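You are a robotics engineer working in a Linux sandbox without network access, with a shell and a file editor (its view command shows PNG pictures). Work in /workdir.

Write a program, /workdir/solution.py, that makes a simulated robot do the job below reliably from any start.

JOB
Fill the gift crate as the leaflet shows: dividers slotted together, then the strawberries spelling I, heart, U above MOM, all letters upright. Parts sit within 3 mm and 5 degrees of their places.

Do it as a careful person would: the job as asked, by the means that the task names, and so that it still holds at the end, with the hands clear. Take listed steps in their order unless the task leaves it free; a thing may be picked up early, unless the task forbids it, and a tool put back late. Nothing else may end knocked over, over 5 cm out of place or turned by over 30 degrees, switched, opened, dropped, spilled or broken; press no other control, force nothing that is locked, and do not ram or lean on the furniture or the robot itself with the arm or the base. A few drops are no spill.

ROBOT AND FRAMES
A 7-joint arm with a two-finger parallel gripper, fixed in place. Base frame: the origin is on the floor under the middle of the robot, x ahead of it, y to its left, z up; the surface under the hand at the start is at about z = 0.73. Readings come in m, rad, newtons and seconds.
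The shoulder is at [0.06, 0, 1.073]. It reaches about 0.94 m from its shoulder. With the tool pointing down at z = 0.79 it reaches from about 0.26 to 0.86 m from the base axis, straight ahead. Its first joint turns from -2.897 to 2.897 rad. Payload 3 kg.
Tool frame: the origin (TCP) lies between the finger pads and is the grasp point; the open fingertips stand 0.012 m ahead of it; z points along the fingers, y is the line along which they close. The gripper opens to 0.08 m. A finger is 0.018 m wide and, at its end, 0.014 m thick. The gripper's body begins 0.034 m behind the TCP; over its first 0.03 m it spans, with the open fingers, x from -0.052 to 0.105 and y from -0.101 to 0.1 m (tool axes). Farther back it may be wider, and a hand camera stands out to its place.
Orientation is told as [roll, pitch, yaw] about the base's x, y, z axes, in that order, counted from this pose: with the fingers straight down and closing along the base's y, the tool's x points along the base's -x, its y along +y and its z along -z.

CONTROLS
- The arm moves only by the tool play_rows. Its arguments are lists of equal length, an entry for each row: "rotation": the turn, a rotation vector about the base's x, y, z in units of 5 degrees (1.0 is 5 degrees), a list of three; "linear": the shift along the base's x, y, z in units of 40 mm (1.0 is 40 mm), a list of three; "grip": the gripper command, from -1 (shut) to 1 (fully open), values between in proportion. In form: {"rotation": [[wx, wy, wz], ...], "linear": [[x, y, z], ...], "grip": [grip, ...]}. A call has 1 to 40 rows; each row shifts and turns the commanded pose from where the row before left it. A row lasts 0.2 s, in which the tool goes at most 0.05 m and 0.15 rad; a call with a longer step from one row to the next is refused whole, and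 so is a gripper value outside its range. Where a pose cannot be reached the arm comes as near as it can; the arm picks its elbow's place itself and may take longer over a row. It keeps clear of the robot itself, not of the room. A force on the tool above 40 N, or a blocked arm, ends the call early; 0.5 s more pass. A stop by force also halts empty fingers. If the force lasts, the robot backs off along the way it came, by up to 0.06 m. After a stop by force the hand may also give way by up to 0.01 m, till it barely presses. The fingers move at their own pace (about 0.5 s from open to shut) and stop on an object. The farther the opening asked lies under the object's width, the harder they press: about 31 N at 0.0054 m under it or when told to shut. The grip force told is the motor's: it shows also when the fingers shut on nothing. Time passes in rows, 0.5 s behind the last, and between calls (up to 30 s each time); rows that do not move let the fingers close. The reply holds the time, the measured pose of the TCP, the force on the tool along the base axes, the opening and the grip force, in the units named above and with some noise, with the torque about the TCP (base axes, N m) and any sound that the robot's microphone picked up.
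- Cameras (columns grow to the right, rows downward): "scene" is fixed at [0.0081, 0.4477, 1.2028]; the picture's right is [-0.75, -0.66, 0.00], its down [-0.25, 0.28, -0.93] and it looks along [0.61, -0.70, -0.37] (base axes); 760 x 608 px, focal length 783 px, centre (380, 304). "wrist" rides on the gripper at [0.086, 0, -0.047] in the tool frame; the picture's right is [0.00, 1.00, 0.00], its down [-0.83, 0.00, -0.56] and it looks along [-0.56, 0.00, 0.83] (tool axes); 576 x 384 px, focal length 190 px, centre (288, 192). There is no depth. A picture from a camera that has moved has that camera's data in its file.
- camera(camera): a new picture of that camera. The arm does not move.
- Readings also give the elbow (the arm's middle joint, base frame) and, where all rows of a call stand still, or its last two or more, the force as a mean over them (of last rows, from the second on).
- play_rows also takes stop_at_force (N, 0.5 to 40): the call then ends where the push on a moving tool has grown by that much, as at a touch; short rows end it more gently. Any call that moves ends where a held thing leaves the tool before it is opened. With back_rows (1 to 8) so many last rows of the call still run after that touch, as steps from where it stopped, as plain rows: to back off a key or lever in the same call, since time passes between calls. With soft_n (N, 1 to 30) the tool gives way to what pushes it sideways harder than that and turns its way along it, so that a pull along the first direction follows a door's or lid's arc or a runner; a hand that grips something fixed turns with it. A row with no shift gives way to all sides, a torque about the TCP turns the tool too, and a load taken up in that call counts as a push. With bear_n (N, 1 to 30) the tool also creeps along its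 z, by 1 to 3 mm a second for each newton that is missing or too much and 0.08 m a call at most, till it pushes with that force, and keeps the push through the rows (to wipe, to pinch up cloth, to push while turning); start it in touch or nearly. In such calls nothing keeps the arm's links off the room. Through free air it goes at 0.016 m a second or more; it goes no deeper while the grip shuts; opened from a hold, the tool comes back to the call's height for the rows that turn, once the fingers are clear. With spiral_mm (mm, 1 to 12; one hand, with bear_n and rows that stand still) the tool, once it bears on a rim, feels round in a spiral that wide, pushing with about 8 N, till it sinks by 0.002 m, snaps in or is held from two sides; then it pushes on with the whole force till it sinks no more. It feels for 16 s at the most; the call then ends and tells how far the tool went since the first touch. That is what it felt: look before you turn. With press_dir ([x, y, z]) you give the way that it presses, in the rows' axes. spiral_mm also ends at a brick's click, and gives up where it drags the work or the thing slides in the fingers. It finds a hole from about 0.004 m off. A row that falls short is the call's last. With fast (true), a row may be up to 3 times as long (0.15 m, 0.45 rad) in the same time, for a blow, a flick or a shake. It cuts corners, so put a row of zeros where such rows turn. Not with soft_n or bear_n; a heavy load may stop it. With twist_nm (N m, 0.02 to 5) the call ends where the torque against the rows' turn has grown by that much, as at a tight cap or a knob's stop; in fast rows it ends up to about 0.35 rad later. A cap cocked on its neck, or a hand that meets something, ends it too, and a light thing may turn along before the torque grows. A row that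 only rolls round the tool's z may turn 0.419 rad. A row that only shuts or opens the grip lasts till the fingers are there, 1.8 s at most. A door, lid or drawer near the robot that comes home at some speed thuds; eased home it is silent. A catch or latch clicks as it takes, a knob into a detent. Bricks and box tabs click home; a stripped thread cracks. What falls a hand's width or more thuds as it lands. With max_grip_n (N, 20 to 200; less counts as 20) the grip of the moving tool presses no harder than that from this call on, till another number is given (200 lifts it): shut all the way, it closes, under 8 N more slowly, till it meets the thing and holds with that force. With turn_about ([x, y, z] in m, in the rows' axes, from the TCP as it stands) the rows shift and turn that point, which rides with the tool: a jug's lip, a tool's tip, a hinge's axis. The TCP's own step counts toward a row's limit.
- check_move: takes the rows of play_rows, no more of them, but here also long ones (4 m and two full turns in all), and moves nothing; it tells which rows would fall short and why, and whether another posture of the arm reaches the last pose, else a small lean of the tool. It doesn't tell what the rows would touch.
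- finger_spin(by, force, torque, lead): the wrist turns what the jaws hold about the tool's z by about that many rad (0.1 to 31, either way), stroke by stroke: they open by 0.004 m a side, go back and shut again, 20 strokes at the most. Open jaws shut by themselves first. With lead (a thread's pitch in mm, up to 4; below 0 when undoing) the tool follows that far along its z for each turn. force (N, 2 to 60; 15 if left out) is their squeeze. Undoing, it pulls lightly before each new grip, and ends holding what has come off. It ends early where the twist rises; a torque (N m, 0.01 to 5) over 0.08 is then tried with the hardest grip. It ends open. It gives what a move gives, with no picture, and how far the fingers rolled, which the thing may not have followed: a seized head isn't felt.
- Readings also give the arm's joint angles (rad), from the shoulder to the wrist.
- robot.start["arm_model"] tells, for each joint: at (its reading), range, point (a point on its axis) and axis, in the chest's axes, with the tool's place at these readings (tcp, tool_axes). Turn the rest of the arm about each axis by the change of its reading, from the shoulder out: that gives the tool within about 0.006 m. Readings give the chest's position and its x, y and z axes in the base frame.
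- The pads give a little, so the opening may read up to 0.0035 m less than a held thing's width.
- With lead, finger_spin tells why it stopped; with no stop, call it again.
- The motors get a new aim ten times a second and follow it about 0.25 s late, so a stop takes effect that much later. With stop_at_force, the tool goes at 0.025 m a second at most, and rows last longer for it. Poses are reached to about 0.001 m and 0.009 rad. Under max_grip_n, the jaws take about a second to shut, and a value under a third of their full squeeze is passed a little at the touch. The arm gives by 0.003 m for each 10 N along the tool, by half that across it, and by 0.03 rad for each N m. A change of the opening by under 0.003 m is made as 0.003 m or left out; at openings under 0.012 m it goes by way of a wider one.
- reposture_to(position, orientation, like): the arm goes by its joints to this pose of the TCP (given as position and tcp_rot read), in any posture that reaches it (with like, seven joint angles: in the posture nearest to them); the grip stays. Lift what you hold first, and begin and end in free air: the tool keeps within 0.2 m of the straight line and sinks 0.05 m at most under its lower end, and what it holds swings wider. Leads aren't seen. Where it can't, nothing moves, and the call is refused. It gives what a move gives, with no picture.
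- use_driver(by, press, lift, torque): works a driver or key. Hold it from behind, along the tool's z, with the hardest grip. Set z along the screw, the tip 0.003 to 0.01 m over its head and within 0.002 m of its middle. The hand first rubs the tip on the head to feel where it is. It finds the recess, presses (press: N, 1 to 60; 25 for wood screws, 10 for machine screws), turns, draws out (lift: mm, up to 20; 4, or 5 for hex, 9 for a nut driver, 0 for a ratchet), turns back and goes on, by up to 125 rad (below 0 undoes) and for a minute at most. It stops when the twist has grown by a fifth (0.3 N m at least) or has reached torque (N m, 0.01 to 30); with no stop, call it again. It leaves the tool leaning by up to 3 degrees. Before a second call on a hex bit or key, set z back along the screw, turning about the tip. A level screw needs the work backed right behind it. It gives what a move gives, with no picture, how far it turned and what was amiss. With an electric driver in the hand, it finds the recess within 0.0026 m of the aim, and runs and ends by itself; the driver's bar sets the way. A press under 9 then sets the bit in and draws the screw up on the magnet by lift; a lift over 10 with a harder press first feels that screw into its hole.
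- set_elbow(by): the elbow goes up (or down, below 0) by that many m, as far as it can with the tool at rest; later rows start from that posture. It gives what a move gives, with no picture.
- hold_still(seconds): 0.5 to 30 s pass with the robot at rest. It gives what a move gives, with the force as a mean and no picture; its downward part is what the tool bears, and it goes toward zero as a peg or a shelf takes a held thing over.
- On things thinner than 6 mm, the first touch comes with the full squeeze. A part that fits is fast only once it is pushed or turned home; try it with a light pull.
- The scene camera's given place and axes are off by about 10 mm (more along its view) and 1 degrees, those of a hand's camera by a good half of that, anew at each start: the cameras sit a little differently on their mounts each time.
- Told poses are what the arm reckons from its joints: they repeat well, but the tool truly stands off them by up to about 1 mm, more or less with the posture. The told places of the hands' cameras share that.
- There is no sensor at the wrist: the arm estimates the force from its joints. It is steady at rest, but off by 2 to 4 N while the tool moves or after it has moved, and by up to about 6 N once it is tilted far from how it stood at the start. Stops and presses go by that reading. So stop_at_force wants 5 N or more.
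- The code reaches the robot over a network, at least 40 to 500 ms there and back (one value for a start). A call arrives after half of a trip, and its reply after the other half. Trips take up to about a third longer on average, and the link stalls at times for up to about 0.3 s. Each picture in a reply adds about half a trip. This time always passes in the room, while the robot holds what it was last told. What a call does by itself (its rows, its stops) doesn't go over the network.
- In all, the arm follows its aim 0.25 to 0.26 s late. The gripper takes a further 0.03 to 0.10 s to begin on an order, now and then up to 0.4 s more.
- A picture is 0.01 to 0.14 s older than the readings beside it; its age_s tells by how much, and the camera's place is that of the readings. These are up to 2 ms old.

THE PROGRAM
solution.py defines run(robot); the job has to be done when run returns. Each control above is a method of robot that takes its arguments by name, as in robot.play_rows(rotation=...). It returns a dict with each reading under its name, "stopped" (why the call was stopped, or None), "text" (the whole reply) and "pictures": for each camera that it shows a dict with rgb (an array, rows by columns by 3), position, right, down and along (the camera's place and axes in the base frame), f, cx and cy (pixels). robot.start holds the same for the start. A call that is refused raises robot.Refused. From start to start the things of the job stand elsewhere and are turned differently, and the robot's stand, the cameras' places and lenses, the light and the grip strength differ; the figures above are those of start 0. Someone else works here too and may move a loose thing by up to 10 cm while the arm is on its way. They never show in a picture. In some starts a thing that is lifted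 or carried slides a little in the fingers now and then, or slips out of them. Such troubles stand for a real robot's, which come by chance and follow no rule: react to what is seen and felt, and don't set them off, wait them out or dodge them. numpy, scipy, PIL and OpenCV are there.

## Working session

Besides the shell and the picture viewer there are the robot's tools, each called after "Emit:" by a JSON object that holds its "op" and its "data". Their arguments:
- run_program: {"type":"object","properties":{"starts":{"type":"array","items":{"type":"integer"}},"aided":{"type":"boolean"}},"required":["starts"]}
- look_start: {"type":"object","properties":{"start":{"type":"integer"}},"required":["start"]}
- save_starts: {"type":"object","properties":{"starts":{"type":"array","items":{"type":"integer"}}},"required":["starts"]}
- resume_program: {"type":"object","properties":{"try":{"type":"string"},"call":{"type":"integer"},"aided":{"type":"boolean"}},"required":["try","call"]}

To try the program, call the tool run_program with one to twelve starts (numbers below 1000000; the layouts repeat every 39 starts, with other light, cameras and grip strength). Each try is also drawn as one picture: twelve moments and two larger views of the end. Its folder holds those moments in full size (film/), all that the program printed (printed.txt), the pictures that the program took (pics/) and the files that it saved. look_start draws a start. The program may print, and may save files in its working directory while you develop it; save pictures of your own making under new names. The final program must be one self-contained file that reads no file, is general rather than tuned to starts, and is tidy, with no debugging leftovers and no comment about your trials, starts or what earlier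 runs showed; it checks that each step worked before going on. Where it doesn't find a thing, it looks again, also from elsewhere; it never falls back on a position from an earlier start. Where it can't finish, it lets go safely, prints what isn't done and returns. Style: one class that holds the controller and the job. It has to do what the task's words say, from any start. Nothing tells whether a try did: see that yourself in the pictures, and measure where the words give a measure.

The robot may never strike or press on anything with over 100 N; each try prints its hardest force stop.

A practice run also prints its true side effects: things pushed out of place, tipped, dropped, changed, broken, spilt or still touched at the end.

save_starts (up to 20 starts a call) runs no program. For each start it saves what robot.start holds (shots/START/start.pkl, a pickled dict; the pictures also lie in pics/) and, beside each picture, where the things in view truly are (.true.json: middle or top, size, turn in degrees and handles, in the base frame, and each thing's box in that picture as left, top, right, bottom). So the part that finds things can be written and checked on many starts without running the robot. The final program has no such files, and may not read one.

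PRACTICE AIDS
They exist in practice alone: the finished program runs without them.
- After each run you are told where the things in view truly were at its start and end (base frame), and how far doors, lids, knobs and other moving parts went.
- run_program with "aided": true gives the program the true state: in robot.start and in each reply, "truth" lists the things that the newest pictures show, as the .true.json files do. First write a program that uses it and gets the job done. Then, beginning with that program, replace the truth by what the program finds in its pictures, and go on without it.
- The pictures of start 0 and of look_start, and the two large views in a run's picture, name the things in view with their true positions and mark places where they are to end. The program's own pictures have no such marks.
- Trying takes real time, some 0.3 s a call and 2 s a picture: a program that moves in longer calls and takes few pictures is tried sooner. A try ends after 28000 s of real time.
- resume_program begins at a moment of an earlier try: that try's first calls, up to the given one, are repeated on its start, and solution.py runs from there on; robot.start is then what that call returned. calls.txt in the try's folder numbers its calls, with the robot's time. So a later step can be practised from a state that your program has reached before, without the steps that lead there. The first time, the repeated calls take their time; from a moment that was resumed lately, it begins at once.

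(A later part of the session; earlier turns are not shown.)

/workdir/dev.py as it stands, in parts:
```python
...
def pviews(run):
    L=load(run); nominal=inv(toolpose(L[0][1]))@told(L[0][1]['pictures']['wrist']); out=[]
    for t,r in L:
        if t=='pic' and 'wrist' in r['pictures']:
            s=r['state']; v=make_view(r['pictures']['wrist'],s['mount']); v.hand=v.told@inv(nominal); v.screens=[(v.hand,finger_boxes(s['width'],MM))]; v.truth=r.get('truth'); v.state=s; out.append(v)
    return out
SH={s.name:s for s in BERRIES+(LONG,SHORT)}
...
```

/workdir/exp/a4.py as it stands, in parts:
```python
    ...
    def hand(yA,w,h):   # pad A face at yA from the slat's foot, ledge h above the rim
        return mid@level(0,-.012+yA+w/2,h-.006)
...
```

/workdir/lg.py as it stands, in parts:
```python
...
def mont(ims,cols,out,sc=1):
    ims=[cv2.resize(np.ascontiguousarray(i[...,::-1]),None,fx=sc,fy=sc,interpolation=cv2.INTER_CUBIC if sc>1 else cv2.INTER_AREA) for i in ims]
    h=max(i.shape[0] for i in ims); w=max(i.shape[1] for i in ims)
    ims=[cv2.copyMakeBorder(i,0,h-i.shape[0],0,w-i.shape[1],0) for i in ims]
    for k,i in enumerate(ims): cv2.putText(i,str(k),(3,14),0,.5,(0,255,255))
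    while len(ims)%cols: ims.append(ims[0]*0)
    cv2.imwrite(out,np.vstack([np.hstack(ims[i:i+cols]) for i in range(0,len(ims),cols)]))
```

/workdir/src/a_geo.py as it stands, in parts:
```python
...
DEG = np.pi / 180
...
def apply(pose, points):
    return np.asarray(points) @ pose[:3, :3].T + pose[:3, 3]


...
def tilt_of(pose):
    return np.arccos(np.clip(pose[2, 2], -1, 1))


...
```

```bash
cd /workdir; ls runs exp; cat exp/a4.py; cat exp/d1.py; cat dev.py; cat t13.py; cat show.py; cat lg.py
```

```text
exp:
a1.py
a2.py
a3.py
a4.py
b1.py
b2.py
common.py
d1.py

runs:
003_start2
004_start0
005_start0
006_start1
006_start12
006_start14
006_start16
006_start2
006_start21
006_start29
006_start33
006_start7
006_start9
007_start0
008_start0
009_start0
010_start0
010_start1
010_start2
010_start3
011_start0
012_start0
013_start0
014_start0
015_start0
016_start0
017_start0
017_start12
017_start14
017_start16
017_start2
017_start21
017_start7
017_start9
018_start12
018_start16
018_start7
018_start9
def scoop(j,mid,rho,zc):
    def hand(yA,w,h):   # pad A face at yA from the slat's foot, ledge h above the rim
        return mid@level(0,-.012+yA+w/2,h-.006)
    j.opening=.036; h=hand(-.006,.036,-.003)
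    j.travel(h@level(0,0,.035)); j.move(h,step=.01); tell(j,'long','  at')
    for yA,w,hh in ((-2,20,-3),(-2,20,9),(-2,16,12),(-2,12,15),(-2,7,16),(-2,7,28)):
        j.opening=w*MM; j.move(hand(yA*MM,w*MM,hh*MM),step=.004); tell(j,'long','  %s'%((yA,w,hh),))
    j.look()
    j.set_grip(0,max_grip_n=200); tell(j,'long','  shut'); j.move(raised(j.aim,.01)); j.look()
def _run(j):
    c=TP(T(j,'gift crate')); j.crate=SimpleNamespace(shape=CRATE,pose=c)
    j.look_over(c[:3,3],TABLE_Z+.22,-.04)
    d=TP(T(j,'long',np.zeros(3)))
    hand=min((d@level(0,0,DIVIDER_HEIGHT,y) for y in (0,np.pi)),key=lambda h:abs(wrist_turn(h)-45*DEG))
    j.opening=.022; j.travel(raised(hand,.04)); j.look(); j.move(hand); j.set_grip(0,max_grip_n=200)
    h0=c@level(0,0,0,np.pi/2)
    for rho,zc in ((0,0),(0,0)):
        j.travel(raised(h0,.07)@frame(turn(x=22*DEG))); j.move(raised(h0,.055)@frame(turn(x=22*DEG))); j.set_grip(.08); j.move(raised(h0,.1)); j.look()
        t=tell(j,'long','rho%d zc%d'%(rho,zc))
        if t['tilt']!=90 or t['centre'][2]<.76: break
        mid=min((level(*t['centre'][:2],.76,t['yaw']*DEG+y) for y in (0,np.pi)),key=lambda h:abs(wrist_turn(h)-45*DEG))
        scoop(j,mid,rho*DEG,zc*MM)
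        if not .002<j.width<.005: break
GiftCrateJob.run=_run
def drop(j,place,rng):
    if not any(p.shape is place.shape for p in j.loose): j.survey(place.shape)
    target=j.crate.pose@place.within
    part=min((p for p in j.loose if p.shape is place.shape),key=lambda p:norm(p.pose[:2,3]-SHOULDER[:2]))
    j.take(part,target)
    g=j.goals(place.shape,target,j.held.pose); g=g[0] if g else level(*target[:2,3],TRAVEL_Z,yaw_of(j.hand))
    z=TABLE_Z+(.068 if place.shape.body is None else .078)
    poses=j.path([raised(j.aim,z-j.aim[2,3]),raised(g,z-g[2,3])],.025); k=int(rng.uniform(.15,1)*len(poses))
    ch=[j.aim]+poses[:k+2]; st=list(zip(ch,ch[1:]))
    r=j.robot.play_rows(rotation=[(to_twist(b @ inv(a))[3:] / (5 * DEG)).tolist() for a, b in st],linear=[((b - a)[:3, 3] / 0.04).tolist() for a, b in st],grip=[-1 if i<k else 1 for i in range(len(st))])
    j.read(r); j.aim=j.hand; j.held=None; j.opening=.08; at=j.hand[:3,3].copy()
    j.look_over(at,TABLE_Z+.2,-.04)
    t=T(j,{'long divider':'long','short divider':'short','berry I':'white','berry heart':'red','berry U':'pink','berry M':'brown','berry O':'beige'}[place.shape.name],at)
    print(place.shape.name,'pic',j.robot.p-1,(apply(inv(j.crate.pose),t['centre'])*1e3).round(),t['tilt'],t['foot_top_z'],'from drop %.0f'%(1e3*norm(t['centre'][:2]-at[:2])))
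    for turned in (0,90,-80): j.look_over(np.array(t['centre'])+rng.normal(0,.005,3),TABLE_Z+.11,0.0,turned)
def _run(j):
    prelude(j); rng=np.random.default_rng(int(j.crate.pose[0,3]*1e5)); mode=MODE
    n={'div':rng.integers(2),'berry':3}[mode]
    for k,p in enumerate(PLACES[:3] if mode=='div' else PLACES):
        try:
            if k<n: j.fill(p)
            else: drop(j,p,rng)
        except RuntimeError as e:
            print(e); j.aim=j.hand; j.held=None; j.set_grip(.06); j.move(raised(j.aim,.05))
MODE='berry'
GiftCrateJob.run=_run
import glob,pickle,json,time
for f in sorted(glob.glob('/workdir/src/[a-z]_*.py')): exec(compile(open(f).read(),f,'exec'))
from lg import mont
np.set_printoptions(suppress=True,linewidth=200)
def load(run): return pickle.load(open(f'/workdir/runs/{run}/log.pkl','rb'))
def told(p): return make_view(p).told
def toolpose(r): return frame(Rotation.from_euler('xyz',r['tcp_rot']).as_matrix(),r['position'])
def wviews(L,tags,mount=np.eye(4),margin=6*MM):
    nominal=inv(toolpose(L[0][1]))@told(L[0][1]['pictures']['wrist']); out=[]; w=.08
    for t,r in L:
        w=r.get('grip_width',w)
        if t in tags and 'wrist' in r.get('pictures',{}):
            v=make_view(r['pictures']['wrist'],mount); v.tool=v.told@inv(nominal); v.screens=[(v.tool,finger_boxes(w,margin))]; v.truth=r.get('truth'); v.w=w; out.append(v)
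    return out
def tpose(t):
    T=level(*t['centre'][:2],t['foot_top_z'][0],t['yaw']*DEG)
    return T@level(0,-MM,0) if 'straw' in t['name'] else T
def draw(v,items,sc=2):
    im=cv2.resize(np.clip(255*(v.image/255)**.8,0,255).astype(np.uint8),None,fx=sc,fy=sc,interpolation=cv2.INTER_CUBIC)
    for shape,pose in items:
        m=match_edges(v,shape,pose,2)
        for q,n,o,w in zip(m.pixels,m.normals,m.offsets,m.weights):
            q=(q-o*n+.5)*sc-.5; cv2.circle(im,(int(q[0]*8),int(q[1]*8)),6,(0,255,0) if w>.5 and abs(o)<.9 else (255,0,255),-1,cv2.LINE_AA,3)
    return im
RUNS=['006_start%d'%i for i in (1,2,7,9,12,14,16,21,29,33)]
NAMES={'white':BERRY_I,'red':BERRY_HEART,'pink':BERRY_U,'brown':BERRY_M,'beige':BERRY_O,'long':LONG,'short':SHORT}
NS=SimpleNamespace
U=np.array([MM,MM,MM,DEG,DEG,DEG])
def pviews(run):
    L=load(run); nominal=inv(toolpose(L[0][1]))@told(L[0][1]['pictures']['wrist']); out=[]
    for t,r in L:
        if t=='pic' and 'wrist' in r['pictures']:
            s=r['state']; v=make_view(r['pictures']['wrist'],s['mount']); v.hand=v.told@inv(nominal); v.screens=[(v.hand,finger_boxes(s['width'],MM))]; v.truth=r.get('truth'); v.state=s; out.append(v)
    return out
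SH={s.name:s for s in BERRIES+(LONG,SHORT)}
def crop(v,items,pt,half=40,sc=6):
    c=project(v,apply(inv(v.pose),pt)); im=draw(v,items,sc); im=cv2.copyMakeBorder(im,*[half*sc]*4,0)
    x,y=((c+.5)*sc).astype(int)+half*sc; return im[max(y-half*sc,0):y+half*sc,max(x-half*sc,0):x+half*sc]
import sys,re
from dev import *
KEY={'long divider':'long','short divider':'short','berry I':'white','berry heart':'red','berry U':'pink','berry M':'brown','berry O':'beige'}
def cases(runs):
    for run in runs:
        V=pviews(run); earlier=[]
        for m in re.finditer(r'^(.*) pic (\d+) \[',open(f'runs/{run}/printed.txt').read(),re.M):
            sh=SH[m[1]]; k=int(m[2]); vs=V[k:k+4]; at=apply(vs[0].hand,[.04,0,0]); st=vs[0].state
            c=np.mean([v.hand[:3,3] for v in vs[1:]],0)
            t=min([t for t in vs[1].truth if t['name'].startswith(KEY[sh.name])],key=lambda t:norm(t['centre'][:2]-c[:2]))
            known=[NS(shape=SH[n],pose=p) for n,p in st['loose']]+[NS(shape=PLACES[i].shape,pose=st['crate']@PLACES[i].within) for i in st['filled']]
            known.append(NS(shape=CRATE,pose=st['crate'])); yield run,k,sh,vs,at,t,known,earlier
def dots(v,f,sc=3,half=45):
    im=cv2.resize(np.clip(255*(v.image/255)**.7,0,255).astype(np.uint8),None,fx=sc,fy=sc,interpolation=cv2.INTER_CUBIC); sh=f.shape
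    px,eye=pixels_of(v,f.pose[None],sh.skin if sh.body is not None else np.vstack([sh.points,sh.notches]))
    if sh.body is not None:
        w=sh.shown[(DIRECTIONS@(eye[0]-sh.middle)).argmax()]
        for p,k,a in zip(px[0],sh.kinds,w):
            if a: cv2.circle(im,tuple(((p+.5)*sc).astype(int)),1,((255,0,255),(0,255,255),(255,255,0),(0,255,0))[k],-1)
    else:
        for p in px[0]: cv2.circle(im,tuple(((p+.5)*sc).astype(int)),1,(0,0,255),-1)
    c=((project(v,apply(inv(v.pose),middle_of(f)))+.5)*sc).astype(int)+half*sc; im=cv2.copyMakeBorder(im,*[half*sc]*4,0)
    return im[max(c[1]-half*sc,0):c[1]+half*sc,max(c[0]-half*sc,0):c[0]+half*sc]
if __name__=='__main__':
    ims=[]; res=[]
    for run,k,sh,vs,at,t,known,earlier in cases(sys.argv[1:]):
        t0=time.time(); a=find_fallen(vs[:1],sh,known+earlier,at,.12); t1=time.time()
        f=find_fallen(vs[1:],sh,known+earlier,t['centre']+np.array([.004,-.004,0]),.015); earlier.append(f); res.append((run,k,f.pose))
        c=apply(f.pose,[0,MM,19*MM] if sh.body is not None else sh.middle); yaw=np.arctan2(f.pose[1,0],f.pose[0,0])/DEG
        print(len(ims),run[4:],k,sh.name,'over q%.2f d%.0f | e%.2f m%.2f'%(a.quality,norm(middle_of(a)[:2]-t['centre'][:2])*1e3,f.edges,f.merit),((c-t['centre'])*1e3).round(),'tilt %.0f/%d yaw %.0f/%d'%(tilt_of(f.pose)/DEG,t['tilt'],yaw,t['yaw']))
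        ims.append(dots(vs[1],f) if sh.body is not None else dots(vs[1],f,2,95))
    mont(ims,7 if sh.body is not None else 5,'v/a.png'); pickle.dump(res,open('res_%s.pkl'%sys.argv[1][:3],'wb'))
import sys
from dev import *
run=sys.argv[1]; V=pviews(run); idx=[int(a) for a in sys.argv[2].split(',')]; ims=[]
for k in idx:
    v=V[k]; im=np.clip(255*(v.image/255)**.8,0,255).astype(np.uint8); ims.append(im)
    if v.truth and len(sys.argv)>3:
        for t in v.truth:
            if any(w in t['name'] for w in sys.argv[3].split(',')): print(k,t['name'],t['centre'],t['yaw'],t['tilt'],t['foot_top_z'],t['size'],'in hand',(apply(inv(v.hand),t['centre'])*1e3).round(1))
mont(ims,3 if len(ims)>4 or len(ims)==3 else 2,'v/a.png',1)
import pickle,sys,cv2,numpy as np
def pics(run,tag=None,cam='wrist'):
    L=pickle.load(open(f'runs/{run}/log.pkl','rb'))
    return [r['pictures'][cam]['rgb'] for t,r in L if cam in r.get('pictures',{}) and (tag is None or t in tag)]
def mont(ims,cols,out,sc=1):
    ims=[cv2.resize(np.ascontiguousarray(i[...,::-1]),None,fx=sc,fy=sc,interpolation=cv2.INTER_CUBIC if sc>1 else cv2.INTER_AREA) for i in ims]
    h=max(i.shape[0] for i in ims); w=max(i.shape[1] for i in ims)
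    ims=[cv2.copyMakeBorder(i,0,h-i.shape[0],0,w-i.shape[1],0) for i in ims]
    for k,i in enumerate(ims): cv2.putText(i,str(k),(3,14),0,.5,(0,255,255))
    while len(ims)%cols: ims.append(ims[0]*0)
    cv2.imwrite(out,np.vstack([np.hstack(ims[i:i+cols]) for i in range(0,len(ims),cols)]))
```

View /workdir/start0/pics/000_scene.png

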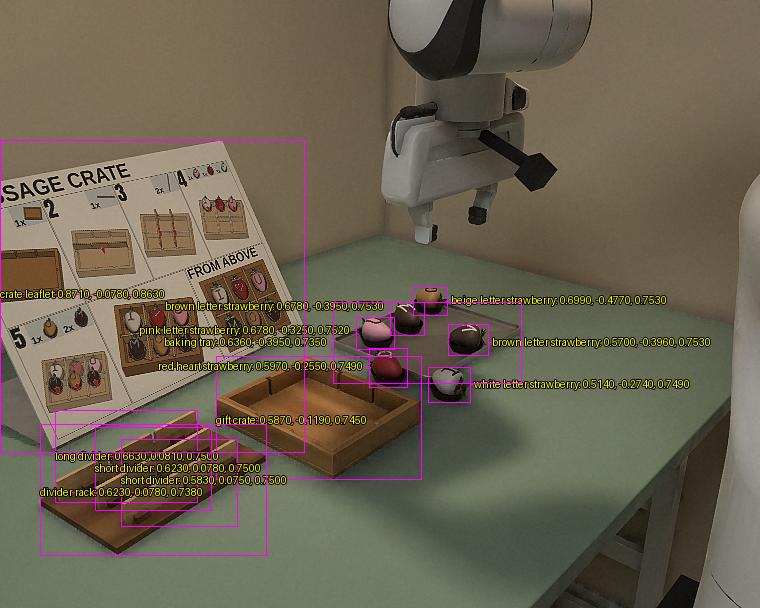

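```bash
cd /workdir; for r in 009_start0 010_start0 010_start1 010_start2 010_start3; do echo "== $r"; cat runs/$r/printed.txt | head -20; ls runs/$r; done; sed -n 1,200p runs/010_start1/trace.txt | cut -c1-170
```

```text
== 009_start0
berry M: a move was stopped: stopped in row 4: the held thing left the tool; the commanded pose is now the measured one
ERR 0,0,0/0 -0,0,0/0 0,-0,0/0 0,3,0/-1 -1,0,0/0 0,0,0/0 1,-1,0/0 -0,3,0/5 -1,1,0/1
Traceback (most recent call last):
  File "solution.py", line 1163, in run
    print('calls',p.n,'pics',p.p,'cpu %.0f'%(_tm.process_time()-t))
                                             ~~~~~~~~~~~~~~~~~~^~
TypeError: unsupported operand type(s) for -: 'float' and 'dict'
calls.txt
film
film.png
pics
printed.txt
solution.py
== 010_start0
long divider: the divider doesn't go into its slots
curred:

Traceback (most recent call last):
  File "solution.py", line 1147, in run
    p.job=GiftCrateJob(p); p.job.run()
                           ~~~~~~~~~^^
  File "solution.py", line 1129, in g
    try: r=fn(self,*a,**k)
           ~~^^^^^^^^^^^^^
  File "solution.py", line 1089, in run
    self.recover()
    ~~~~~~~~~~~~^^
  File "solution.py", line 1129, in g
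    try: r=fn(self,*a,**k)
           ~~^^^^^^^^^^^^^
  File "solution.py", line 1072, in recover
    raise SystemExit
SystemExit

calls.txt
film
film.png
log.pkl
pics
printed.txt
solution.py
trace.txt
== 010_start1
berry heart: a move was stopped: stopped in row 15: the held thing left the tool; the commanded pose is now the measured one
curred:

Traceback (most recent call last):
  File "solution.py", line 1147, in run
    p.job=GiftCrateJob(p); p.job.run()
                           ~~~~~~~~~^^
  File "solution.py", line 1129, in g
    try: r=fn(self,*a,**k)
           ~~^^^^^^^^^^^^^
  File "solution.py", line 1089, in run
    self.recover()
    ~~~~~~~~~~~~^^
  File "solution.py", line 1129, in g
    try: r=fn(self,*a,**k)
           ~~^^^^^^^^^^^^^
  File "solution.py", line 1072, in recover
    raise SystemExit
SystemExit

calls.txt
film
film.png
log.pkl
pics
printed.txt
solution.py
trace.txt
== 010_start2
berry M: a move was stopped: stopped in row 13: the held thing left the tool; the commanded pose is now the measured one
berry M: the berry M is no longer where it was
berry M: the berry M is no longer where it was
berry M: the berry M is no longer where it was
berry M: the berry M is no longer where it was
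ERR 0,0,0/0 1,-0,0/0t1 -1,0,0/0 0,-2,0/0 0,3,-2/-1t18 -4,2,0/-1 -1,-0,0/1 1,-0,0/-2 -4,-67,-15/-43t36
calls 183 pics 52 cpu 54
calls.txt
film
film.png
log.pkl
pics
printed.txt
solution.py
trace.txt
== 010_start3
short divider: a move was stopped: stopped in row 10: the held thing left the tool; the commanded pose is now the measured one
short divider: the short divider is no longer where it was
short divider: the short divider is no longer where it was
short divider: a move was stopped: stopped in row 7: the force on the tool passed its limit at 40 N (the readings are from after the stop); the commanded pose is now the measured one
short divider: a move was stopped: stopped in row 7: the force on the tool passed its limit at 40 N (the readings are from after the stop); the commanded pose is now the measured one
short divider: a move was stopped: stopped in row 7: the force on the tool passed its limit at 41 N (the readings are from after the stop); the commanded pose is now the measured one
berry heart: the berry met something over its cell
curred:

Traceback (most recent call last):
  File "solution.py", line 1147, in run
    p.job=GiftCrateJob(p); p.job.run()
                           ~~~~~~~~~^^
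  File "solution.py", line 1129, in g
    try: r=fn(self,*a,**k)
           ~~^^^^^^^^^^^^^
  File "solution.py", line 1089, in run
    self.recover()
    ~~~~~~~~~~~~^^
  File "solution.py", line 1129, in g
calls.txt
film
film.png
log.pkl
pics
printed.txt
solution.py
trace.txt
run()
  locate_crate()
    look_over([0.624, -0.086, 0.737], 0.9500, -0.0400)
      travel(<584.0 -80.3 950.0 y-8.7 t0.0>)
        #1 t3 play_rows rows 7 -> [583.3, -80.7, 949.6] y-8.8 w80.0 gf0 F[-0.0, 0.0, -2.0]  
      #2 PIC 0
    = view
    see_crate(view) = True crate<623.9 -85.2 737.0 y-158.3 t0.6> q0.97
  = view
  see_leaflet(view) = Noneleaflet<821.6 -31.1 730.0 y-90.6 t0.0>
  calibrate()
    look_over([0.624, -0.085, 0.737], 0.8400, 0, 0, 0)
      travel(<623.9 -85.2 840.0 y-8.6 t0.0>)
        #3 t8 play_rows rows 6 -> [623.6, -84.9, 839.8] y-8.6 w80.0 gf0 F[2.0, -2.0, 0.0]  
      #4 PIC 1
    = view
    look_over([0.625, -0.084, 0.73], 0.8100, 0, -90, 0)
      travel(<624.7 -83.6 810.0 y-98.4 t0.0>)
        #5 t12 play_rows rows 15 -> [625.8, -84.1, 810.1] y-98.4 w80.0 gf0 F[1.0, 0.0, 1.0]  
      #6 PIC 2
    = view
    look_over([0.626, -0.089, 0.73], 0.8400, -0.0400, -30, -20)
      travel(<595.1 -64.3 840.0 y-39.0 t20.0>)
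        #7 t15 play_rows rows 13 -> [595.0, -64.8, 840.2] y-38.9 w80.0 gf0 F[1.0, -3.0, 1.0]  
      #8 PIC 3
    = view
    look_over([0.626, -0.089, 0.73], 0.8500, 0.0200, 30, 20)
      travel(<644.9 -82.3 850.0 y21.0 t20.0>)
        #9 t19 play_rows rows 15 -> [645.7, -83.4, 850.4] y20.9 w80.0 gf0 F[2.0, -0.0, 1.0]  
      #10 PIC 4
    = view
    look_over([0.626, -0.089, 0.73], 0.8100, 0, 90, 0)
      travel(<626.1 -89.4 810.0 y81.0 t0.0>)
        #11 t23 play_rows rows 13 -> [626.5, -90.8, 810.0] y80.9 w80.0 gf0 F[1.0, 0.0, 1.0]  
      #12 PIC 5
    = view
    look_over([0.626, -0.089, 0.73], 0.8100, 0, 150, 0)
      travel(<626.1 -89.4 810.0 y141.0 t0.0>)
        #13 t26 play_rows rows 11 -> [626.8, -89.8, 809.8] y141.0 w80.0 gf0 F[0.0, -2.0, -0.0]  
      #14 PIC 6
    = view
  = None[-5.2, -2.3, 7.4, -0.1, 0.2, 0.4]
  locate_crate()
    look_over([0.626, -0.089, 0.73], 0.9500, -0.0400)
      travel(<586.6 -83.2 950.0 y-9.0 t0.0>)
        #15 t32 play_rows rows 22 -> [586.8, -84.0, 948.9] y-8.8 w80.0 gf0 F[-1.0, -2.0, 0.0]  
      #16 PIC 7
    = view
    see_crate(view) = True crate<626.1 -89.6 729.8 y-158.6 t0.1> q0.98
  = view
  see_leaflet(view) = Noneleaflet<817.7 -42.8 730.0 y-91.0 t0.0>
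  fill(long divider)
    survey(long divider)
      locate_crate()
        look_over([0.626, -0.09, 0.73], 0.9500, -0.0400)
          travel(<586.6 -83.3 950.0 y-9.0 t0.0>)
            #17 t35 play_rows rows 4 -> [586.6, -83.3, 949.9] y-8.8 w80.0 gf0 F[1.0, -2.0, 0.0]  
          #18 PIC 8
        = view
        see_crate(view) = True crate<626.3 -89.4 730.0 y-158.5 t0.1> q0.98
      = view
      see_dividers(view) = None (short divider<628.0 193.8 737.9 y118.6 t0.1> q0.92, short divider<592.6 174.9 738.0 y118.5 t0.1> q0.95)
      look_over([0.61, 0.184, 0.738], 0.8400, 0.0200)
        travel(<629.2 190.7 840.0 y18.5 t0.0>)
          #19 t40 play_rows rows 11 -> [629.2, 190.2, 840.1] y18.5 w80.0 gf0 F[1.0, -2.0, -1.0]  
        #20 PIC 9
      = view
      see_dividers(view) = None (long divider<662.0 212.8 738.3 y118.4 t0.0> q0.89, short divider<626.9 193.8 738.5 y118.4 t0.0> q0.89, short divider<591.7 174.8 738.5 y1
      sweep() = <generator object GiftCrateJob.sweep at 0x7f79658946a0>
    take(long divider<662.0 212.8 738.3 y118.4 t0.0> q0.89, <626.3 -89.4 736.0 y-158.5 t0.1>)
      plan_hold(long divider<662.0 212.8 738.3 y118.4 t0.0> q0.89, <626.3 -89.4 736.0 y-158.5 t0.1>) = (<663.5 210.2 762.3 y118.4 t0.0>, True)
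      travel(<663.5 210.2 810.3 y118.4 t0.0>)
        #21 t45 play_rows rows 16 -> [662.6, 209.6, 810.2] y118.6 w22.2 gf0 F[1.0, -3.0, 0.0]  
      #22 PIC 10
      see_part(view, long divider<662.0 212.8 738.3 y118.4 t0.0> q0.89) = long divider<662.1 212.6 738.4 y118.4 t0.3> q0.96
      plan_hold(long divider<662.1 212.6 738.4 y118.4 t0.3> q0.89, <626.3 -89.4 736.0 y-158.5 t0.1>) = (<663.5 210.0 762.4 y118.4 t0.0>, True)
      #23 t46 play_rows rows 3 -> [663.2, 209.6, 792.8] y118.6 w22.2 gf0 F[1.0, -1.0, 2.0]  
      feel(<663.5 210.0 762.4 y118.4 t0.0>)
        #24 t49 play_rows rows 8 -> [663.2, 209.4, 761.7] y118.6 w22.2 gf0 F[2.0, -0.0, 0.0]  
      = -0.0007
      #25 t50 play_rows rows 2 -> [663.2, 209.4, 761.8] y118.6 w3.5 gf29 F[1.0, -1.0, -0.0]  
      #26 t51 play_rows rows 4 -> [663.3, 209.2, 774.1] y118.6 w3.5 gf30 F[1.0, -1.0, -2.0]  
    = True
    insert_divider(long divider)
      aim_at(long divider)
        travel(<623.1 -90.5 791.5 y21.6 t0.4>)
          #27 t55 play_rows rows 18 -> [623.0, -91.3, 791.0] y21.6 w3.2 gf29 F[0.0, -0.0, -0.0]  
        #28 PIC 11
        see_held(view) = long divider<625.6 -90.4 766.1 y21.4 t0.4> q0.88 inhand [2.3, -0.6, -25.2, 0.4, -0.4, -0.2]
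        see_crate(view) = True crate<626.0 -89.1 730.2 y-158.5 t0.1> q0.94
      = <623.8 -89.1 761.4 y21.7 t0.6>
      #29 t57 play_rows rows 2 -> [622.6, -89.8, 799.7] y21.6 w3.2 gf29 F[1.0, -3.0, 0.0]  
      feel(<622.3 -89.7 785.1 y21.6 t5.6>, <619.5 -90.8 785.1 y21.6 t5.6>, <621.1 -90.2 777.9 y21.7 t0.7>, <622.2 -89.8 771.4 y21.7 t0.6>, <622.2 -89.8 760.4 y21.7 t0.6>)
        #30 t60 play_rows rows 15 -> [623.0, -90.4, 763.7] y21.6 w3.2 gf29 F[-3.0, -2.0, 10.0]  
      = 0.0033
      let_go()
        #31 t62 play_rows rows 2 -> [623.0, -90.4, 763.8] y21.6 w15.2 gf0 F[0.0, -2.0, 2.0]  
        #32 t63 play_rows rows 5 -> [622.5, -89.3, 807.7] y21.6 w15.2 gf0 F[2.0, -2.0, -0.0]  
    check(long divider)
      #33 PIC 12
      see_crate(view) = True crate<625.1 -89.4 730.1 y-158.5 t0.0> q0.92
    = (long divider<625.4 -89.6 739.2 y-158.5 t0.6> q0.99, [-0.2, 0.4, 3.1, -0.6, -0.2, -0.1])
  fill(short divider)
    take(short divider<591.7 174.8 738.5 y118.4 t0.1> q0.91, <651.1 -79.1 736.0 y-68.5 t0.0>)
      plan_hold(short divider<591.7 174.8 738.5 y118.4 t0.1> q0.91, <651.1 -79.1 736.0 y-68.5 t0.0>) = (<583.6 189.8 762.5 y118.4 t0.0>, True)
      travel(<583.6 189.8 810.5 y118.4 t0.0>)
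        #34 t67 play_rows rows 16 -> [583.0, 190.5, 809.1] y118.4 w22.2 gf0 F[1.0, -2.0, 0.0]  
      #35 PIC 13
      see_part(view, short divider<591.7 174.8 738.5 y118.4 t0.1> q0.91) = short divider<590.6 173.9 738.6 y118.5 t0.2> q0.91
      plan_hold(short divider<590.6 173.9 738.6 y118.5 t0.2> q0.91, <651.1 -79.1 736.0 y-68.5 t0.0>) = (<582.5 188.8 762.6 y118.5 t0.0>, True)
      #36 t69 play_rows rows 3 -> [582.3, 188.6, 792.0] y118.4 w22.2 gf0 F[-1.0, -1.0, 1.0]  
      feel(<582.5 188.8 762.6 y118.5 t0.0>)
        #37 t71 play_rows rows 8 -> [582.5, 188.7, 763.0] y118.4 w22.2 gf0 F[1.0, -2.0, 1.0]  
      = 0.0004
      #38 t72 play_rows rows 2 -> [582.6, 188.7, 762.6] y118.4 w3.2 gf29 F[1.0, -1.0, 1.0]  
      #39 t73 play_rows rows 4 -> [582.5, 188.7, 774.6] y118.4 w3.2 gf29 F[1.0, -0.0, 0.0]  
    = True
    insert_divider(short divider)
      aim_at(short divider)
        travel(<644.9 -63.5 792.0 y111.4 t0.3>)
          #40 t77 play_rows rows 16 -> [644.7, -63.0, 791.6] y111.6 w3.2 gf29 F[1.0, -2.0, 1.0]  
        #41 PIC 14
        see_held(view) = short divider<650.5 -78.7 768.4 y111.5 t0.4> q0.97 inhand [-17.6, -0.4, -23.4, 0.1, 0.2, 0.0]
        see_crate(view) = True crate<625.1 -89.3 730.2 y-158.5 t0.1> q0.88
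      = <644.2 -62.9 759.6 y111.5 t0.2>
      #42 t78 play_rows rows 2 -> [644.0, -60.9, 796.0] y111.5 w3.2 gf29 F[0.0, -3.0, 1.0]  
      feel(<643.5 -61.0 781.2 y111.5 t7.2>, <642.4 -58.3 781.2 y111.5 t7.2>, <643.1 -60.1 775.7 y111.5 t1.1>, <643.6 -61.3 769.6 y111.5 t0.2>, <643.6 -61.3 758.6 y111.5 t
        #43 t82 play_rows rows 16 -> [644.2, -61.5, 760.4] y111.5 w3.2 gf29 F[0.0, -1.0, 6.0]  
      = 0.0018
      let_go()
        #44 t84 play_rows rows 2 -> [644.1, -61.6, 760.4] y111.5 w15.2 gf0 F[1.0, -1.0, 1.0]  
        #45 t85 play_rows rows 5 -> [643.6, -60.8, 806.1] y111.5 w15.2 gf0 F[1.0, -2.0, 1.0]  
    check(short divider)
      #46 PIC 15
      see_crate(view) = True crate<623.0 -86.8 730.1 y-158.4 t0.1> q0.92
    = (short divider<649.6 -77.7 737.5 y-68.5 t0.7> q0.96, [1.4, 0.1, 1.3, -0.1, -0.7, -0.1])
  fill(short divider)
    take(short divider<626.9 193.8 738.5 y118.4 t0.0> q0.89, <597.0 -97.1 736.1 y-68.4 t0.1>)
      plan_hold(short divider<626.9 193.8 738.5 y118.4 t0.0> q0.89, <597.0 -97.1 736.1 y-68.4 t0.1>) = (<618.8 208.8 762.5 y118.4 t0.0>, True)
      travel(<618.8 208.8 810.5 y118.4 t0.0>)
        #47 t88 play_rows rows 10 -> [618.3, 209.4, 809.7] y118.3 w22.2 gf0 F[0.0, -2.0, -0.0]  
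      #48 PIC 16
      see_part(view, short divider<626.9 193.8 738.5 y118.4 t0.0> q0.89) = short divider<625.7 192.9 738.7 y118.4 t0.1> q0.88
      plan_hold(short divider<625.7 192.9 738.7 y118.4 t0.1> q0.89, <597.0 -97.1 736.1 y-68.4 t0.1>) = (<617.6 207.8 762.7 y118.4 t0.0>, True)
      #49 t90 play_rows rows 3 -> [617.6, 207.4, 791.8] y118.6 w22.2 gf0 F[1.0, -1.0, 0.0]  
      feel(<617.6 207.8 762.7 y118.4 t0.0>)
        #50 t92 play_rows rows 8 -> [617.1, 208.2, 762.2] y118.7 w22.2 gf0 F[1.0, -3.0, -1.0]  
      = -0.0005
      #51 t93 play_rows rows 2 -> [617.6, 207.9, 762.5] y118.6 w3.2 gf29 F[1.0, -2.0, 0.0]  
      #52 t94 play_rows rows 4 -> [617.6, 208.0, 774.4] y118.6 w3.2 gf29 F[1.0, -3.0, 0.0]  
    = True
    insert_divider(short divider)
      aim_at(short divider)
        travel(<590.6 -81.2 791.8 y111.8 t0.1>)
          #53 t98 play_rows rows 17 -> [591.6, -81.6, 792.0] y111.8 w3.2 gf29 F[1.0, -2.0, 1.0]  
        #54 PIC 17
        see_held(view) = short divider<597.1 -97.2 768.6 y111.8 t0.3> q0.95 inhand [-17.5, -0.6, -23.5, -0.2, 0.2, 0.0]
        see_crate(view) = True crate<623.4 -86.8 730.0 y-158.3 t0.1> q0.91
      = <590.4 -81.1 759.5 y111.7 t0.1>
      #55 t100 play_rows rows 2 -> [590.1, -79.2, 795.0] y111.6 w3.2 gf29 F[2.0, -2.0, -1.0]  
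      feel(<589.6 -79.3 781.0 y111.7 t7.3>, <588.5 -76.5 781.0 y111.7 t7.3>, <589.2 -78.3 775.6 y111.7 t1.1>, <589.7 -79.5 769.5 y111.7 t0.1>, <589.8 -79.5 758.5 y111.7 t
        #56 t104 play_rows rows 16 -> [590.4, -79.8, 760.6] y111.6 w3.2 gf28 F[1.0, -1.0, 4.0] stopped in row 16: the force on the tool changed by as much  
      = 0.0021
      let_go()
        #57 t105 play_rows rows 2 -> [590.3, -79.8, 760.5] y111.6 w15.2 gf0 F[1.0, -1.0, 3.0]  
        #58 t106 play_rows rows 5 -> [589.4, -79.1, 808.2] y111.6 w15.2 gf0 F[-0.0, -3.0, -1.0]  
    check(short divider)
      #59 PIC 18
      see_crate(view) = True crate<621.3 -84.4 730.2 y-158.5 t0.1> q0.95
    = (short divider<595.7 -95.8 737.9 y-68.4 t1.1> q0.92, [1.3, -0.0, 1.7, -0.6, -0.9, 0.1])
  fill(berry I)
    survey(berry I)
      locate_crate()
        look_over([0.621, -0.084, 0.73], 0.9500, -0.0400)
          travel(<581.8 -78.4 950.0 y-8.5 t0.0>)
            #60 t111 play_rows rows 18 -> [582.8, -77.6, 949.9] y-8.4 w15.2 gf0 F[1.0, -3.0, -1.0]  
          #61 PIC 19
        = view
        see_crate(view) = True crate<621.2 -84.7 729.8 y-158.5 t0.1> q0.97
      = view
      see_berries(view) = None (berry I<517.6 -255.9 730.5 y-63.5 t0.3> q0.99, berry heart<512.6 -345.4 730.0 y-124.7 t2.3> q0.94, berry M<604.1 -274.3 731.6 y-25.6 t1.1>
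      look_over([0.604, -0.333, 0.731], 0.9000, 0.0200)
        travel(<621.4 -343.2 900.0 y-31.4 t0.0>)
          #62 t116 play_rows rows 10 -> [621.2, -343.4, 900.0] y-31.3 w15.2 gf0 F[1.0, -0.0, 1.0]  
        #63 PIC 20
      = view
      see_berries(view) = None (berry heart<512.6 -345.9 728.7 y-124.3 t0.3> q0.99, berry O<616.3 -439.9 733.1 y88.0 t0.4> q0.96, berry M<603.9 -272.3 733.7 y-25.2 t1.7> 
      sweep() = <generator object GiftCrateJob.sweep at 0x7f79658946a0>
    take(berry I<517.6 -255.9 730.5 y-63.5 t0.3> q0.99, <685.8 -95.8 735.9 y-158.5 t0.1>)
      plan_hold(berry I<517.6 -255.9 730.5 y-63.5 t0.3> q0.99, <685.8 -95.8 735.9 y-158.5 t0.1>) = (<524.7 -252.3 761.5 y26.5 t0.0>, True)
      travel(<524.7 -252.3 809.5 y26.5 t0.0>)
        #64 t126 play_rows rows 11 -> [524.7, -251.9, 810.2] y26.3 w50.2 gf0 F[0.0, -0.0, 2.0]  
      #65 PIC 21
      see_part(view, berry I<517.6 -255.9 730.5 y-63.5 t0.3> q0.99) = berry I<518.1 -256.3 730.9 y-64.6 t1.6> q0.88
      plan_hold(berry I<518.1 -256.3 730.9 y-64.6 t1.6> q0.99, <685.8 -95.8 735.9 y-158.5 t0.1>) = (<525.3 -252.9 761.9 y25.4 t0.0>, True)
      #66 t128 play_rows rows 3 -> [525.0, -252.7, 791.6] y25.3 w50.2 gf0 F[1.0, -1.0, 2.0]  
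      feel(<525.3 -252.9 761.9 y25.4 t0.0>)
        #67 t130 play_rows rows 8 -> [525.3, -253.0, 762.1] y25.3 w50.2 gf0 F[2.0, -1.0, 0.0]  
      = 0.0002
      #68 t131 play_rows rows 2 -> [525.2, -252.9, 762.0] y25.3 w32.3 gf19 F[2.0, -1.0, 0.0]  
```

```bash
cd /workdir; grep -H "left the tool\|doesn't\|met some" runs/01[78]*/printed.txt | cut -c1-150; grep -n "see_held\|feel\|stopped\|^ *= [0-9-]\|insert_div" runs/010_start0/trace.txt | cut -c1-190 | head -30; echo; grep -n "see_held\|stopped\|^ *= [0-9-]\|insert_div" runs/018_start7/trace.txt | cut -c1-190 | head -40; grep -h "see_held.*divider" runs/01[078]*/trace.txt | sed 's/<.*>//' | sort | awk '{$1="";$2="";print}' | head -50
```

```text
runs/018_start16/printed.txt:the fingers met something over the berry M
runs/018_start16/printed.txt:the fingers met something over the berry M
runs/018_start7/printed.txt:the divider doesn't go into its slots
78:      feel(<663.4 78.2 762.6 y94.9 t0.0>)
80:      = -0.0005
84:    insert_divider(long divider)
89:        see_held(view) = long divider<589.1 -118.1 762.0 y2.1 t3.1> q0.77 inhand [4.3, -0.3, -28.7, -0.1, -3.6, -0.1]
93:      feel(<583.3 -118.3 788.3 y1.9 t2.5>, <580.3 -118.4 788.3 y1.9 t2.5>, <582.3 -118.3 781.2 y1.9 t2.5>, <583.6 -118.3 774.8 y1.9 t3.5>, <583.6 -118.2 763.8 y1.9 t3.5>)
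94:        #30 t68 play_rows rows 15 -> [584.4, -118.0, 772.9] y1.9 w3.3 gf31 F[-1.0, -0.0, 1.0] stopped in row 15: the force on the tool changed by as much  
95:      = 0.0092
101:        see_held(view) = long divider<586.8 -118.5 776.8 y2.3 t3.0> q0.50 inhand [3.1, -0.1, -20.1, -0.2, -6.2, 0.4]
105:      feel(<586.7 -118.2 779.9 y1.5 t0.3>, <583.7 -118.3 779.9 y1.5 t0.3>, <584.9 -118.2 772.6 y1.5 t5.1>, <586.1 -118.1 766.1 y1.5 t6.1>, <586.1 -118.1 755.1 y1.5 t6.1>)
106:        #35 t77 play_rows rows 15 -> [584.8, -118.4, 772.8] y1.5 w3.2 gf31 F[-1.0, 0.0, 4.0] stopped in row 12: the force on the tool changed by as much  
107:      = 0.0174
113:        see_held(view) = long divider<587.5 -118.0 769.2 y2.1 t0.6> q0.62 inhand [2.5, -0.0, -18.2, -0.2, -5.7, 0.6]
117:      feel(<587.6 -118.3 777.9 y1.2 t0.5>, <584.6 -118.4 777.9 y1.2 t0.5>, <585.7 -118.4 770.6 y1.2 t4.6>, <586.8 -118.3 764.1 y1.2 t5.6>, <586.9 -118.3 753.1 y1.2 t5.6>)
118:        #40 t87 play_rows rows 15 -> [587.6, -118.1, 760.9] y1.2 w3.2 gf32 F[0.0, 1.0, 1.0] stopped in row 15: the force on the tool changed by as much  
119:      = 0.0078
125:        see_held(view) = long divider<588.8 -118.1 765.3 y1.6 t1.4> q0.87 inhand [3.3, -0.2, -20.2, -0.1, -7.1, 0.3]
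129:      feel(<587.8 -118.2 780.1 y1.2 t1.1>, <584.8 -118.3 780.1 y1.2 t1.1>, <586.0 -118.3 772.8 y1.2 t6.0>, <587.2 -118.2 766.4 y1.2 t7.0>, <587.2 -118.2 755.4 y1.2 t7.0>)
130:        #45 t97 play_rows rows 15 -> [587.3, -118.3, 761.3] y1.2 w3.2 gf31 F[0.0, 0.0, -1.0] stopped in row 15: the force on the tool changed by as much  
131:      = 0.0059
133:    !! insert_divider: RuntimeError("the divider doesn't go into its slots")

79:    = -0.0007
83:  insert_divider(long divider)
88:      see_held(view) = long divider<571.3 -27.6 770.0 y61.9 t0.4> q0.92 inhand [3.8, -0.5, -22.2, -0.2, -0.1, 0.3]
94:    = 0.0023
113:    = 0.0000
117:  insert_divider(short divider)
122:      see_held(view) = short divider<586.9 -7.9 769.2 y-28.0 t0.2> q0.84 inhand [-12.6, -0.6, -23.3, 0.2, -0.4, 0.3]
127:      #43 t82 play_rows rows 16 -> [593.7, -10.5, 772.2] y-28.8 w3.1 gf41 F[-1.0, -1.0, 3.0] stopped in row 15: the force on the tool changed by as much  
128:    = 0.0138
134:      see_held(view) = short divider<580.4 -4.6 770.3 y-28.8 t7.6> q0.68 inhand [-15.2, -0.7, -21.0, 0.1, 7.2, 0.1]
139:      #48 t90 play_rows rows 16 -> [597.0, -11.7, 772.9] y-28.7 w3.1 gf41 F[-1.0, -1.0, 2.0] stopped in row 15: the force on the tool changed by as much  
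140:    = 0.0144
146:      see_held(view) = short divider<581.8 -4.8 769.5 y-27.6 t1.5> q0.29 inhand [-15.5, -0.4, -19.2, 0.0, 8.5, 0.5]
151:      #53 t98 play_rows rows 16 -> [598.5, -13.6, 772.7] y-29.4 w3.1 gf41 F[-0.0, -1.0, 4.0] stopped in row 15: the force on the tool changed by as much  
152:    = 0.0159
158:      see_held(view) = short divider<585.5 -6.8 769.4 y-29.6 t0.4> q0.42 inhand [-15.6, -0.6, -18.0, -0.1, 8.3, -0.2]
163:      #58 t107 play_rows rows 16 -> [599.9, -13.9, 772.6] y-29.0 w3.1 gf41 F[-1.0, -2.0, 4.0] stopped in row 14: the force on the tool changed by as much  
164:    = 0.0168
166:  !! insert_divider: RuntimeError("the divider doesn't go into its slots")
181:    = -0.0005
185:  insert_divider(short divider)
190:      see_held(view) = short divider<559.7 -56.9 769.2 y-28.7 t0.7> q0.95 inhand [-16.1, -0.5, -23.1, 0.3, 0.7, 0.4]
196:    = 0.0015
231:  = 0.0006
266:  = -0.0009
301:  = 0.0004
336:  = -0.0004
371:  = -0.0007
406:  = -0.0000
  long divider q0.50 inhand [3.1, -0.1, -20.1, -0.2, -6.2, 0.4]
  long divider q0.62 inhand [2.5, -0.0, -18.2, -0.2, -5.7, 0.6]
  long divider q0.77 inhand [4.3, -0.3, -28.7, -0.1, -3.6, -0.1]
  long divider q0.87 inhand [3.3, -0.2, -20.2, -0.1, -7.1, 0.3]
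  long divider q0.88 inhand [2.3, -0.6, -25.2, 0.4, -0.4, -0.2]
  long divider q0.95 inhand [3.7, -0.8, -24.3, -0.0, 0.3, -0.4]
  long divider q0.96 inhand [2.7, -0.3, -23.7, -0.2, 0.0, 0.1]
  short divider q0.91 inhand [-16.4, -0.7, -23.5, -0.3, 0.4, -0.4]
  short divider q0.91 inhand [-17.0, -0.8, -23.4, -0.5, 0.3, -0.4]
  short divider q0.95 inhand [-17.3, -0.1, -24.4, 0.6, 0.1, 0.1]
  short divider q0.95 inhand [-17.5, -0.6, -23.5, -0.2, 0.2, 0.0]
  short divider q0.97 inhand [-17.6, -0.4, -23.4, 0.1, 0.2, 0.0]
  long divider q0.88 inhand [3.0, -0.2, -22.5, -0.1, 0.2, -0.6]
  long divider q0.90 inhand [3.5, -0.5, -22.3, 0.2, -0.2, -0.2]
  long divider q0.92 inhand [3.8, -0.5, -22.2, -0.2, -0.1, 0.3]
  long divider q0.94 inhand [3.0, 0.3, -24.4, 0.2, 0.3, 0.2]
  long divider q0.94 inhand [3.2, -0.7, -23.5, -0.2, 0.0, -0.5]
  long divider q0.97 inhand [3.5, -0.2, -23.8, -0.1, 0.8, -0.6]
  short divider q0.29 inhand [-15.5, -0.4, -19.2, 0.0, 8.5, 0.5]
  short divider q0.42 inhand [-15.6, -0.6, -18.0, -0.1, 8.3, -0.2]
  short divider q0.68 inhand [-15.2, -0.7, -21.0, 0.1, 7.2, 0.1]
  short divider q0.71 inhand [-17.7, 0.0, -23.0, 0.5, 1.7, 0.3]
  short divider q0.83 inhand [-16.0, 0.2, -23.1, 0.1, 1.3, -0.5]
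  short divider q0.84 inhand [-12.6, -0.6, -23.3, 0.2, -0.4, 0.3]
  short divider q0.84 inhand [-17.8, 0.2, -24.1, 0.5, 0.6, 0.2]
  short divider q0.90 inhand [-16.1, 0.1, -23.6, 0.1, 0.9, -0.6]
  short divider q0.95 inhand [-16.1, -0.5, -23.1, 0.3, 0.7, 0.4]
  short divider q1.00 inhand [-15.9, -0.5, -24.9, -0.1, -1.4, -0.1]
  short divider q1.00 inhand [-17.4, -0.4, -23.6, 0.0, 0.4, -0.2]
```

```bash
cd /workdir; cat > t16.py <<'E'
from dev import *
import sys
ims=[]
for run in sys.argv[1:]:
    for k,v in enumerate(pviews(run)):
        h=v.state['held']
        if h and 'divider' in h[0]:
            t=min([t for t in v.truth if t['name'].startswith(h[0][:4])],key=lambda t:norm(np.array(t['centre'])-v.hand[:3,3]))
            print(run,k,h[0],'believed',(apply(h[1],SH[h[0]].middle)*1e3).round(1),'true',(apply(inv(v.hand),t['centre'])*1e3).round(1),'tilt',t['tilt'],'hand tilt %.1f'%(tilt_of(v.hand)/DEG),t['foot_top_z'])
            ims.append(np.clip(255*(v.image/255)**.7,0,255).astype(np.uint8)[:,188:388])
mont(ims[:7],7,'v/a.png',1)
E
python t16.py 010_start0 018_start7 018_start9 018_start12 018_start16 010_start1 010_start2
```

```text
010_start0 11 long divider believed [  2.7   0.  -11.6] true [  3.1  -0.1 -11.7] tilt 1 hand tilt 0.5 [0.766, 0.791]
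010_start0 12 long divider believed [  3.6  -0.2 -16.7] true [  1.9  -0.5 -12.9] tilt 7 hand tilt 3.2 [0.761, 0.807]
010_start0 13 long divider believed [ 1.8 -0.1 -8.1] true [  2.3  -0.  -12.4] tilt 9 hand tilt 6.3 [0.749, 0.8]
010_start0 14 long divider believed [ 1.3  0.  -6.3] true [  3.7  -1.1 -12.5] tilt 1 hand tilt 5.8 [0.76, 0.786]
018_start7 11 long divider believed [  3.   -0.  -11.8] true [  4.2  -0.  -12.2] tilt 1 hand tilt 0.2 [0.768, 0.793]
018_start7 14 short divider believed [-16.7  -0.  -12.1] true [-16.1  -0.3 -12.5] tilt 0 hand tilt 0.3 [0.768, 0.792]
018_start7 15 short divider believed [-12.7  -0.6 -11.3] true [-16.8  -0.9 -11.3] tilt 9 hand tilt 0.5 [0.757, 0.803]
018_start7 16 short divider believed [-13.7  -0.7  -9.1] true [-17.7  -0.2  -9.3] tilt 10 hand tilt 7.1 [0.755, 0.802]
018_start7 17 short divider believed [-13.8  -0.4  -7.3] true [-17.5  -0.2 -10. ] tilt 9 hand tilt 8.7 [0.754, 0.8]
018_start7 19 short divider believed [-17.1  -0.  -11.4] true [-16.6  -0.9 -12.3] tilt 1 hand tilt 0.3 [0.768, 0.792]
018_start9 11 long divider believed [  3.1  -0.1 -11.9] true [  3.    0.1 -12.9] tilt 0 hand tilt 0.4 [0.767, 0.791]
018_start9 14 short divider believed [-16.6  -0.1 -12.5] true [-17.4  -0.  -13.6] tilt 0 hand tilt 0.3 [0.767, 0.791]
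018_start9 17 short divider believed [-17.2  -0.1 -11.7] true [-17.8  -0.4 -12.2] tilt 0 hand tilt 0.4 [0.767, 0.792]
018_start12 11 long divider believed [  2.9  -0.  -12. ] true [  4.4  -0.6 -12.7] tilt 0 hand tilt 0.4 [0.767, 0.791]
018_start12 14 short divider believed [-16.8   0.  -11.9] true [-16.6   0.1 -14.1] tilt 2 hand tilt 0.4 [0.763, 0.792]
018_start12 17 short divider believed [-17.5  -0.  -12.3] true [-16.9   0.9 -12.3] tilt 1 hand tilt 0.5 [0.768, 0.792]
018_start16 11 long divider believed [  3.7   0.  -12.2] true [  4.3   0.7 -12.3] tilt 0 hand tilt 0.2 [0.767, 0.791]
018_start16 14 short divider believed [-16.1  -0.  -12.4] true [-15.4  -0.2 -13.4] tilt 0 hand tilt 0.4 [0.767, 0.792]
018_start16 17 short divider believed [-17.  -0. -12.] true [-16.   -0.5 -12.1] tilt 0 hand tilt 0.4 [0.768, 0.792]
010_start1 11 long divider believed [  3.4  -0.1 -11.4] true [  2.8  -0.5 -16.3] tilt 1 hand tilt 0.3 [0.762, 0.788]
010_start1 14 short divider believed [-16.8  -0.1 -12. ] true [-17.1  -1.2 -12.8] tilt 1 hand tilt 0.4 [0.767, 0.791]
010_start1 17 short divider believed [-17.1   0.  -11.8] true [-17.3  -0.5 -12.1] tilt 0 hand tilt 0.1 [0.768, 0.792]
010_start2 11 long divider believed [  3.6   0.  -12.5] true [  3.9  -1.7 -12.8] tilt 0 hand tilt 0.3 [0.766, 0.791]
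010_start2 14 short divider believed [-16.6   0.1 -12. ] true [-16.4  -1.  -12.7] tilt 1 hand tilt 0.3 [0.768, 0.792]
010_start2 17 short divider believed [-16.5   0.  -11.7] true [-16.8  -1.1 -13.4] tilt 1 hand tilt 0.2 [0.767, 0.791]
```

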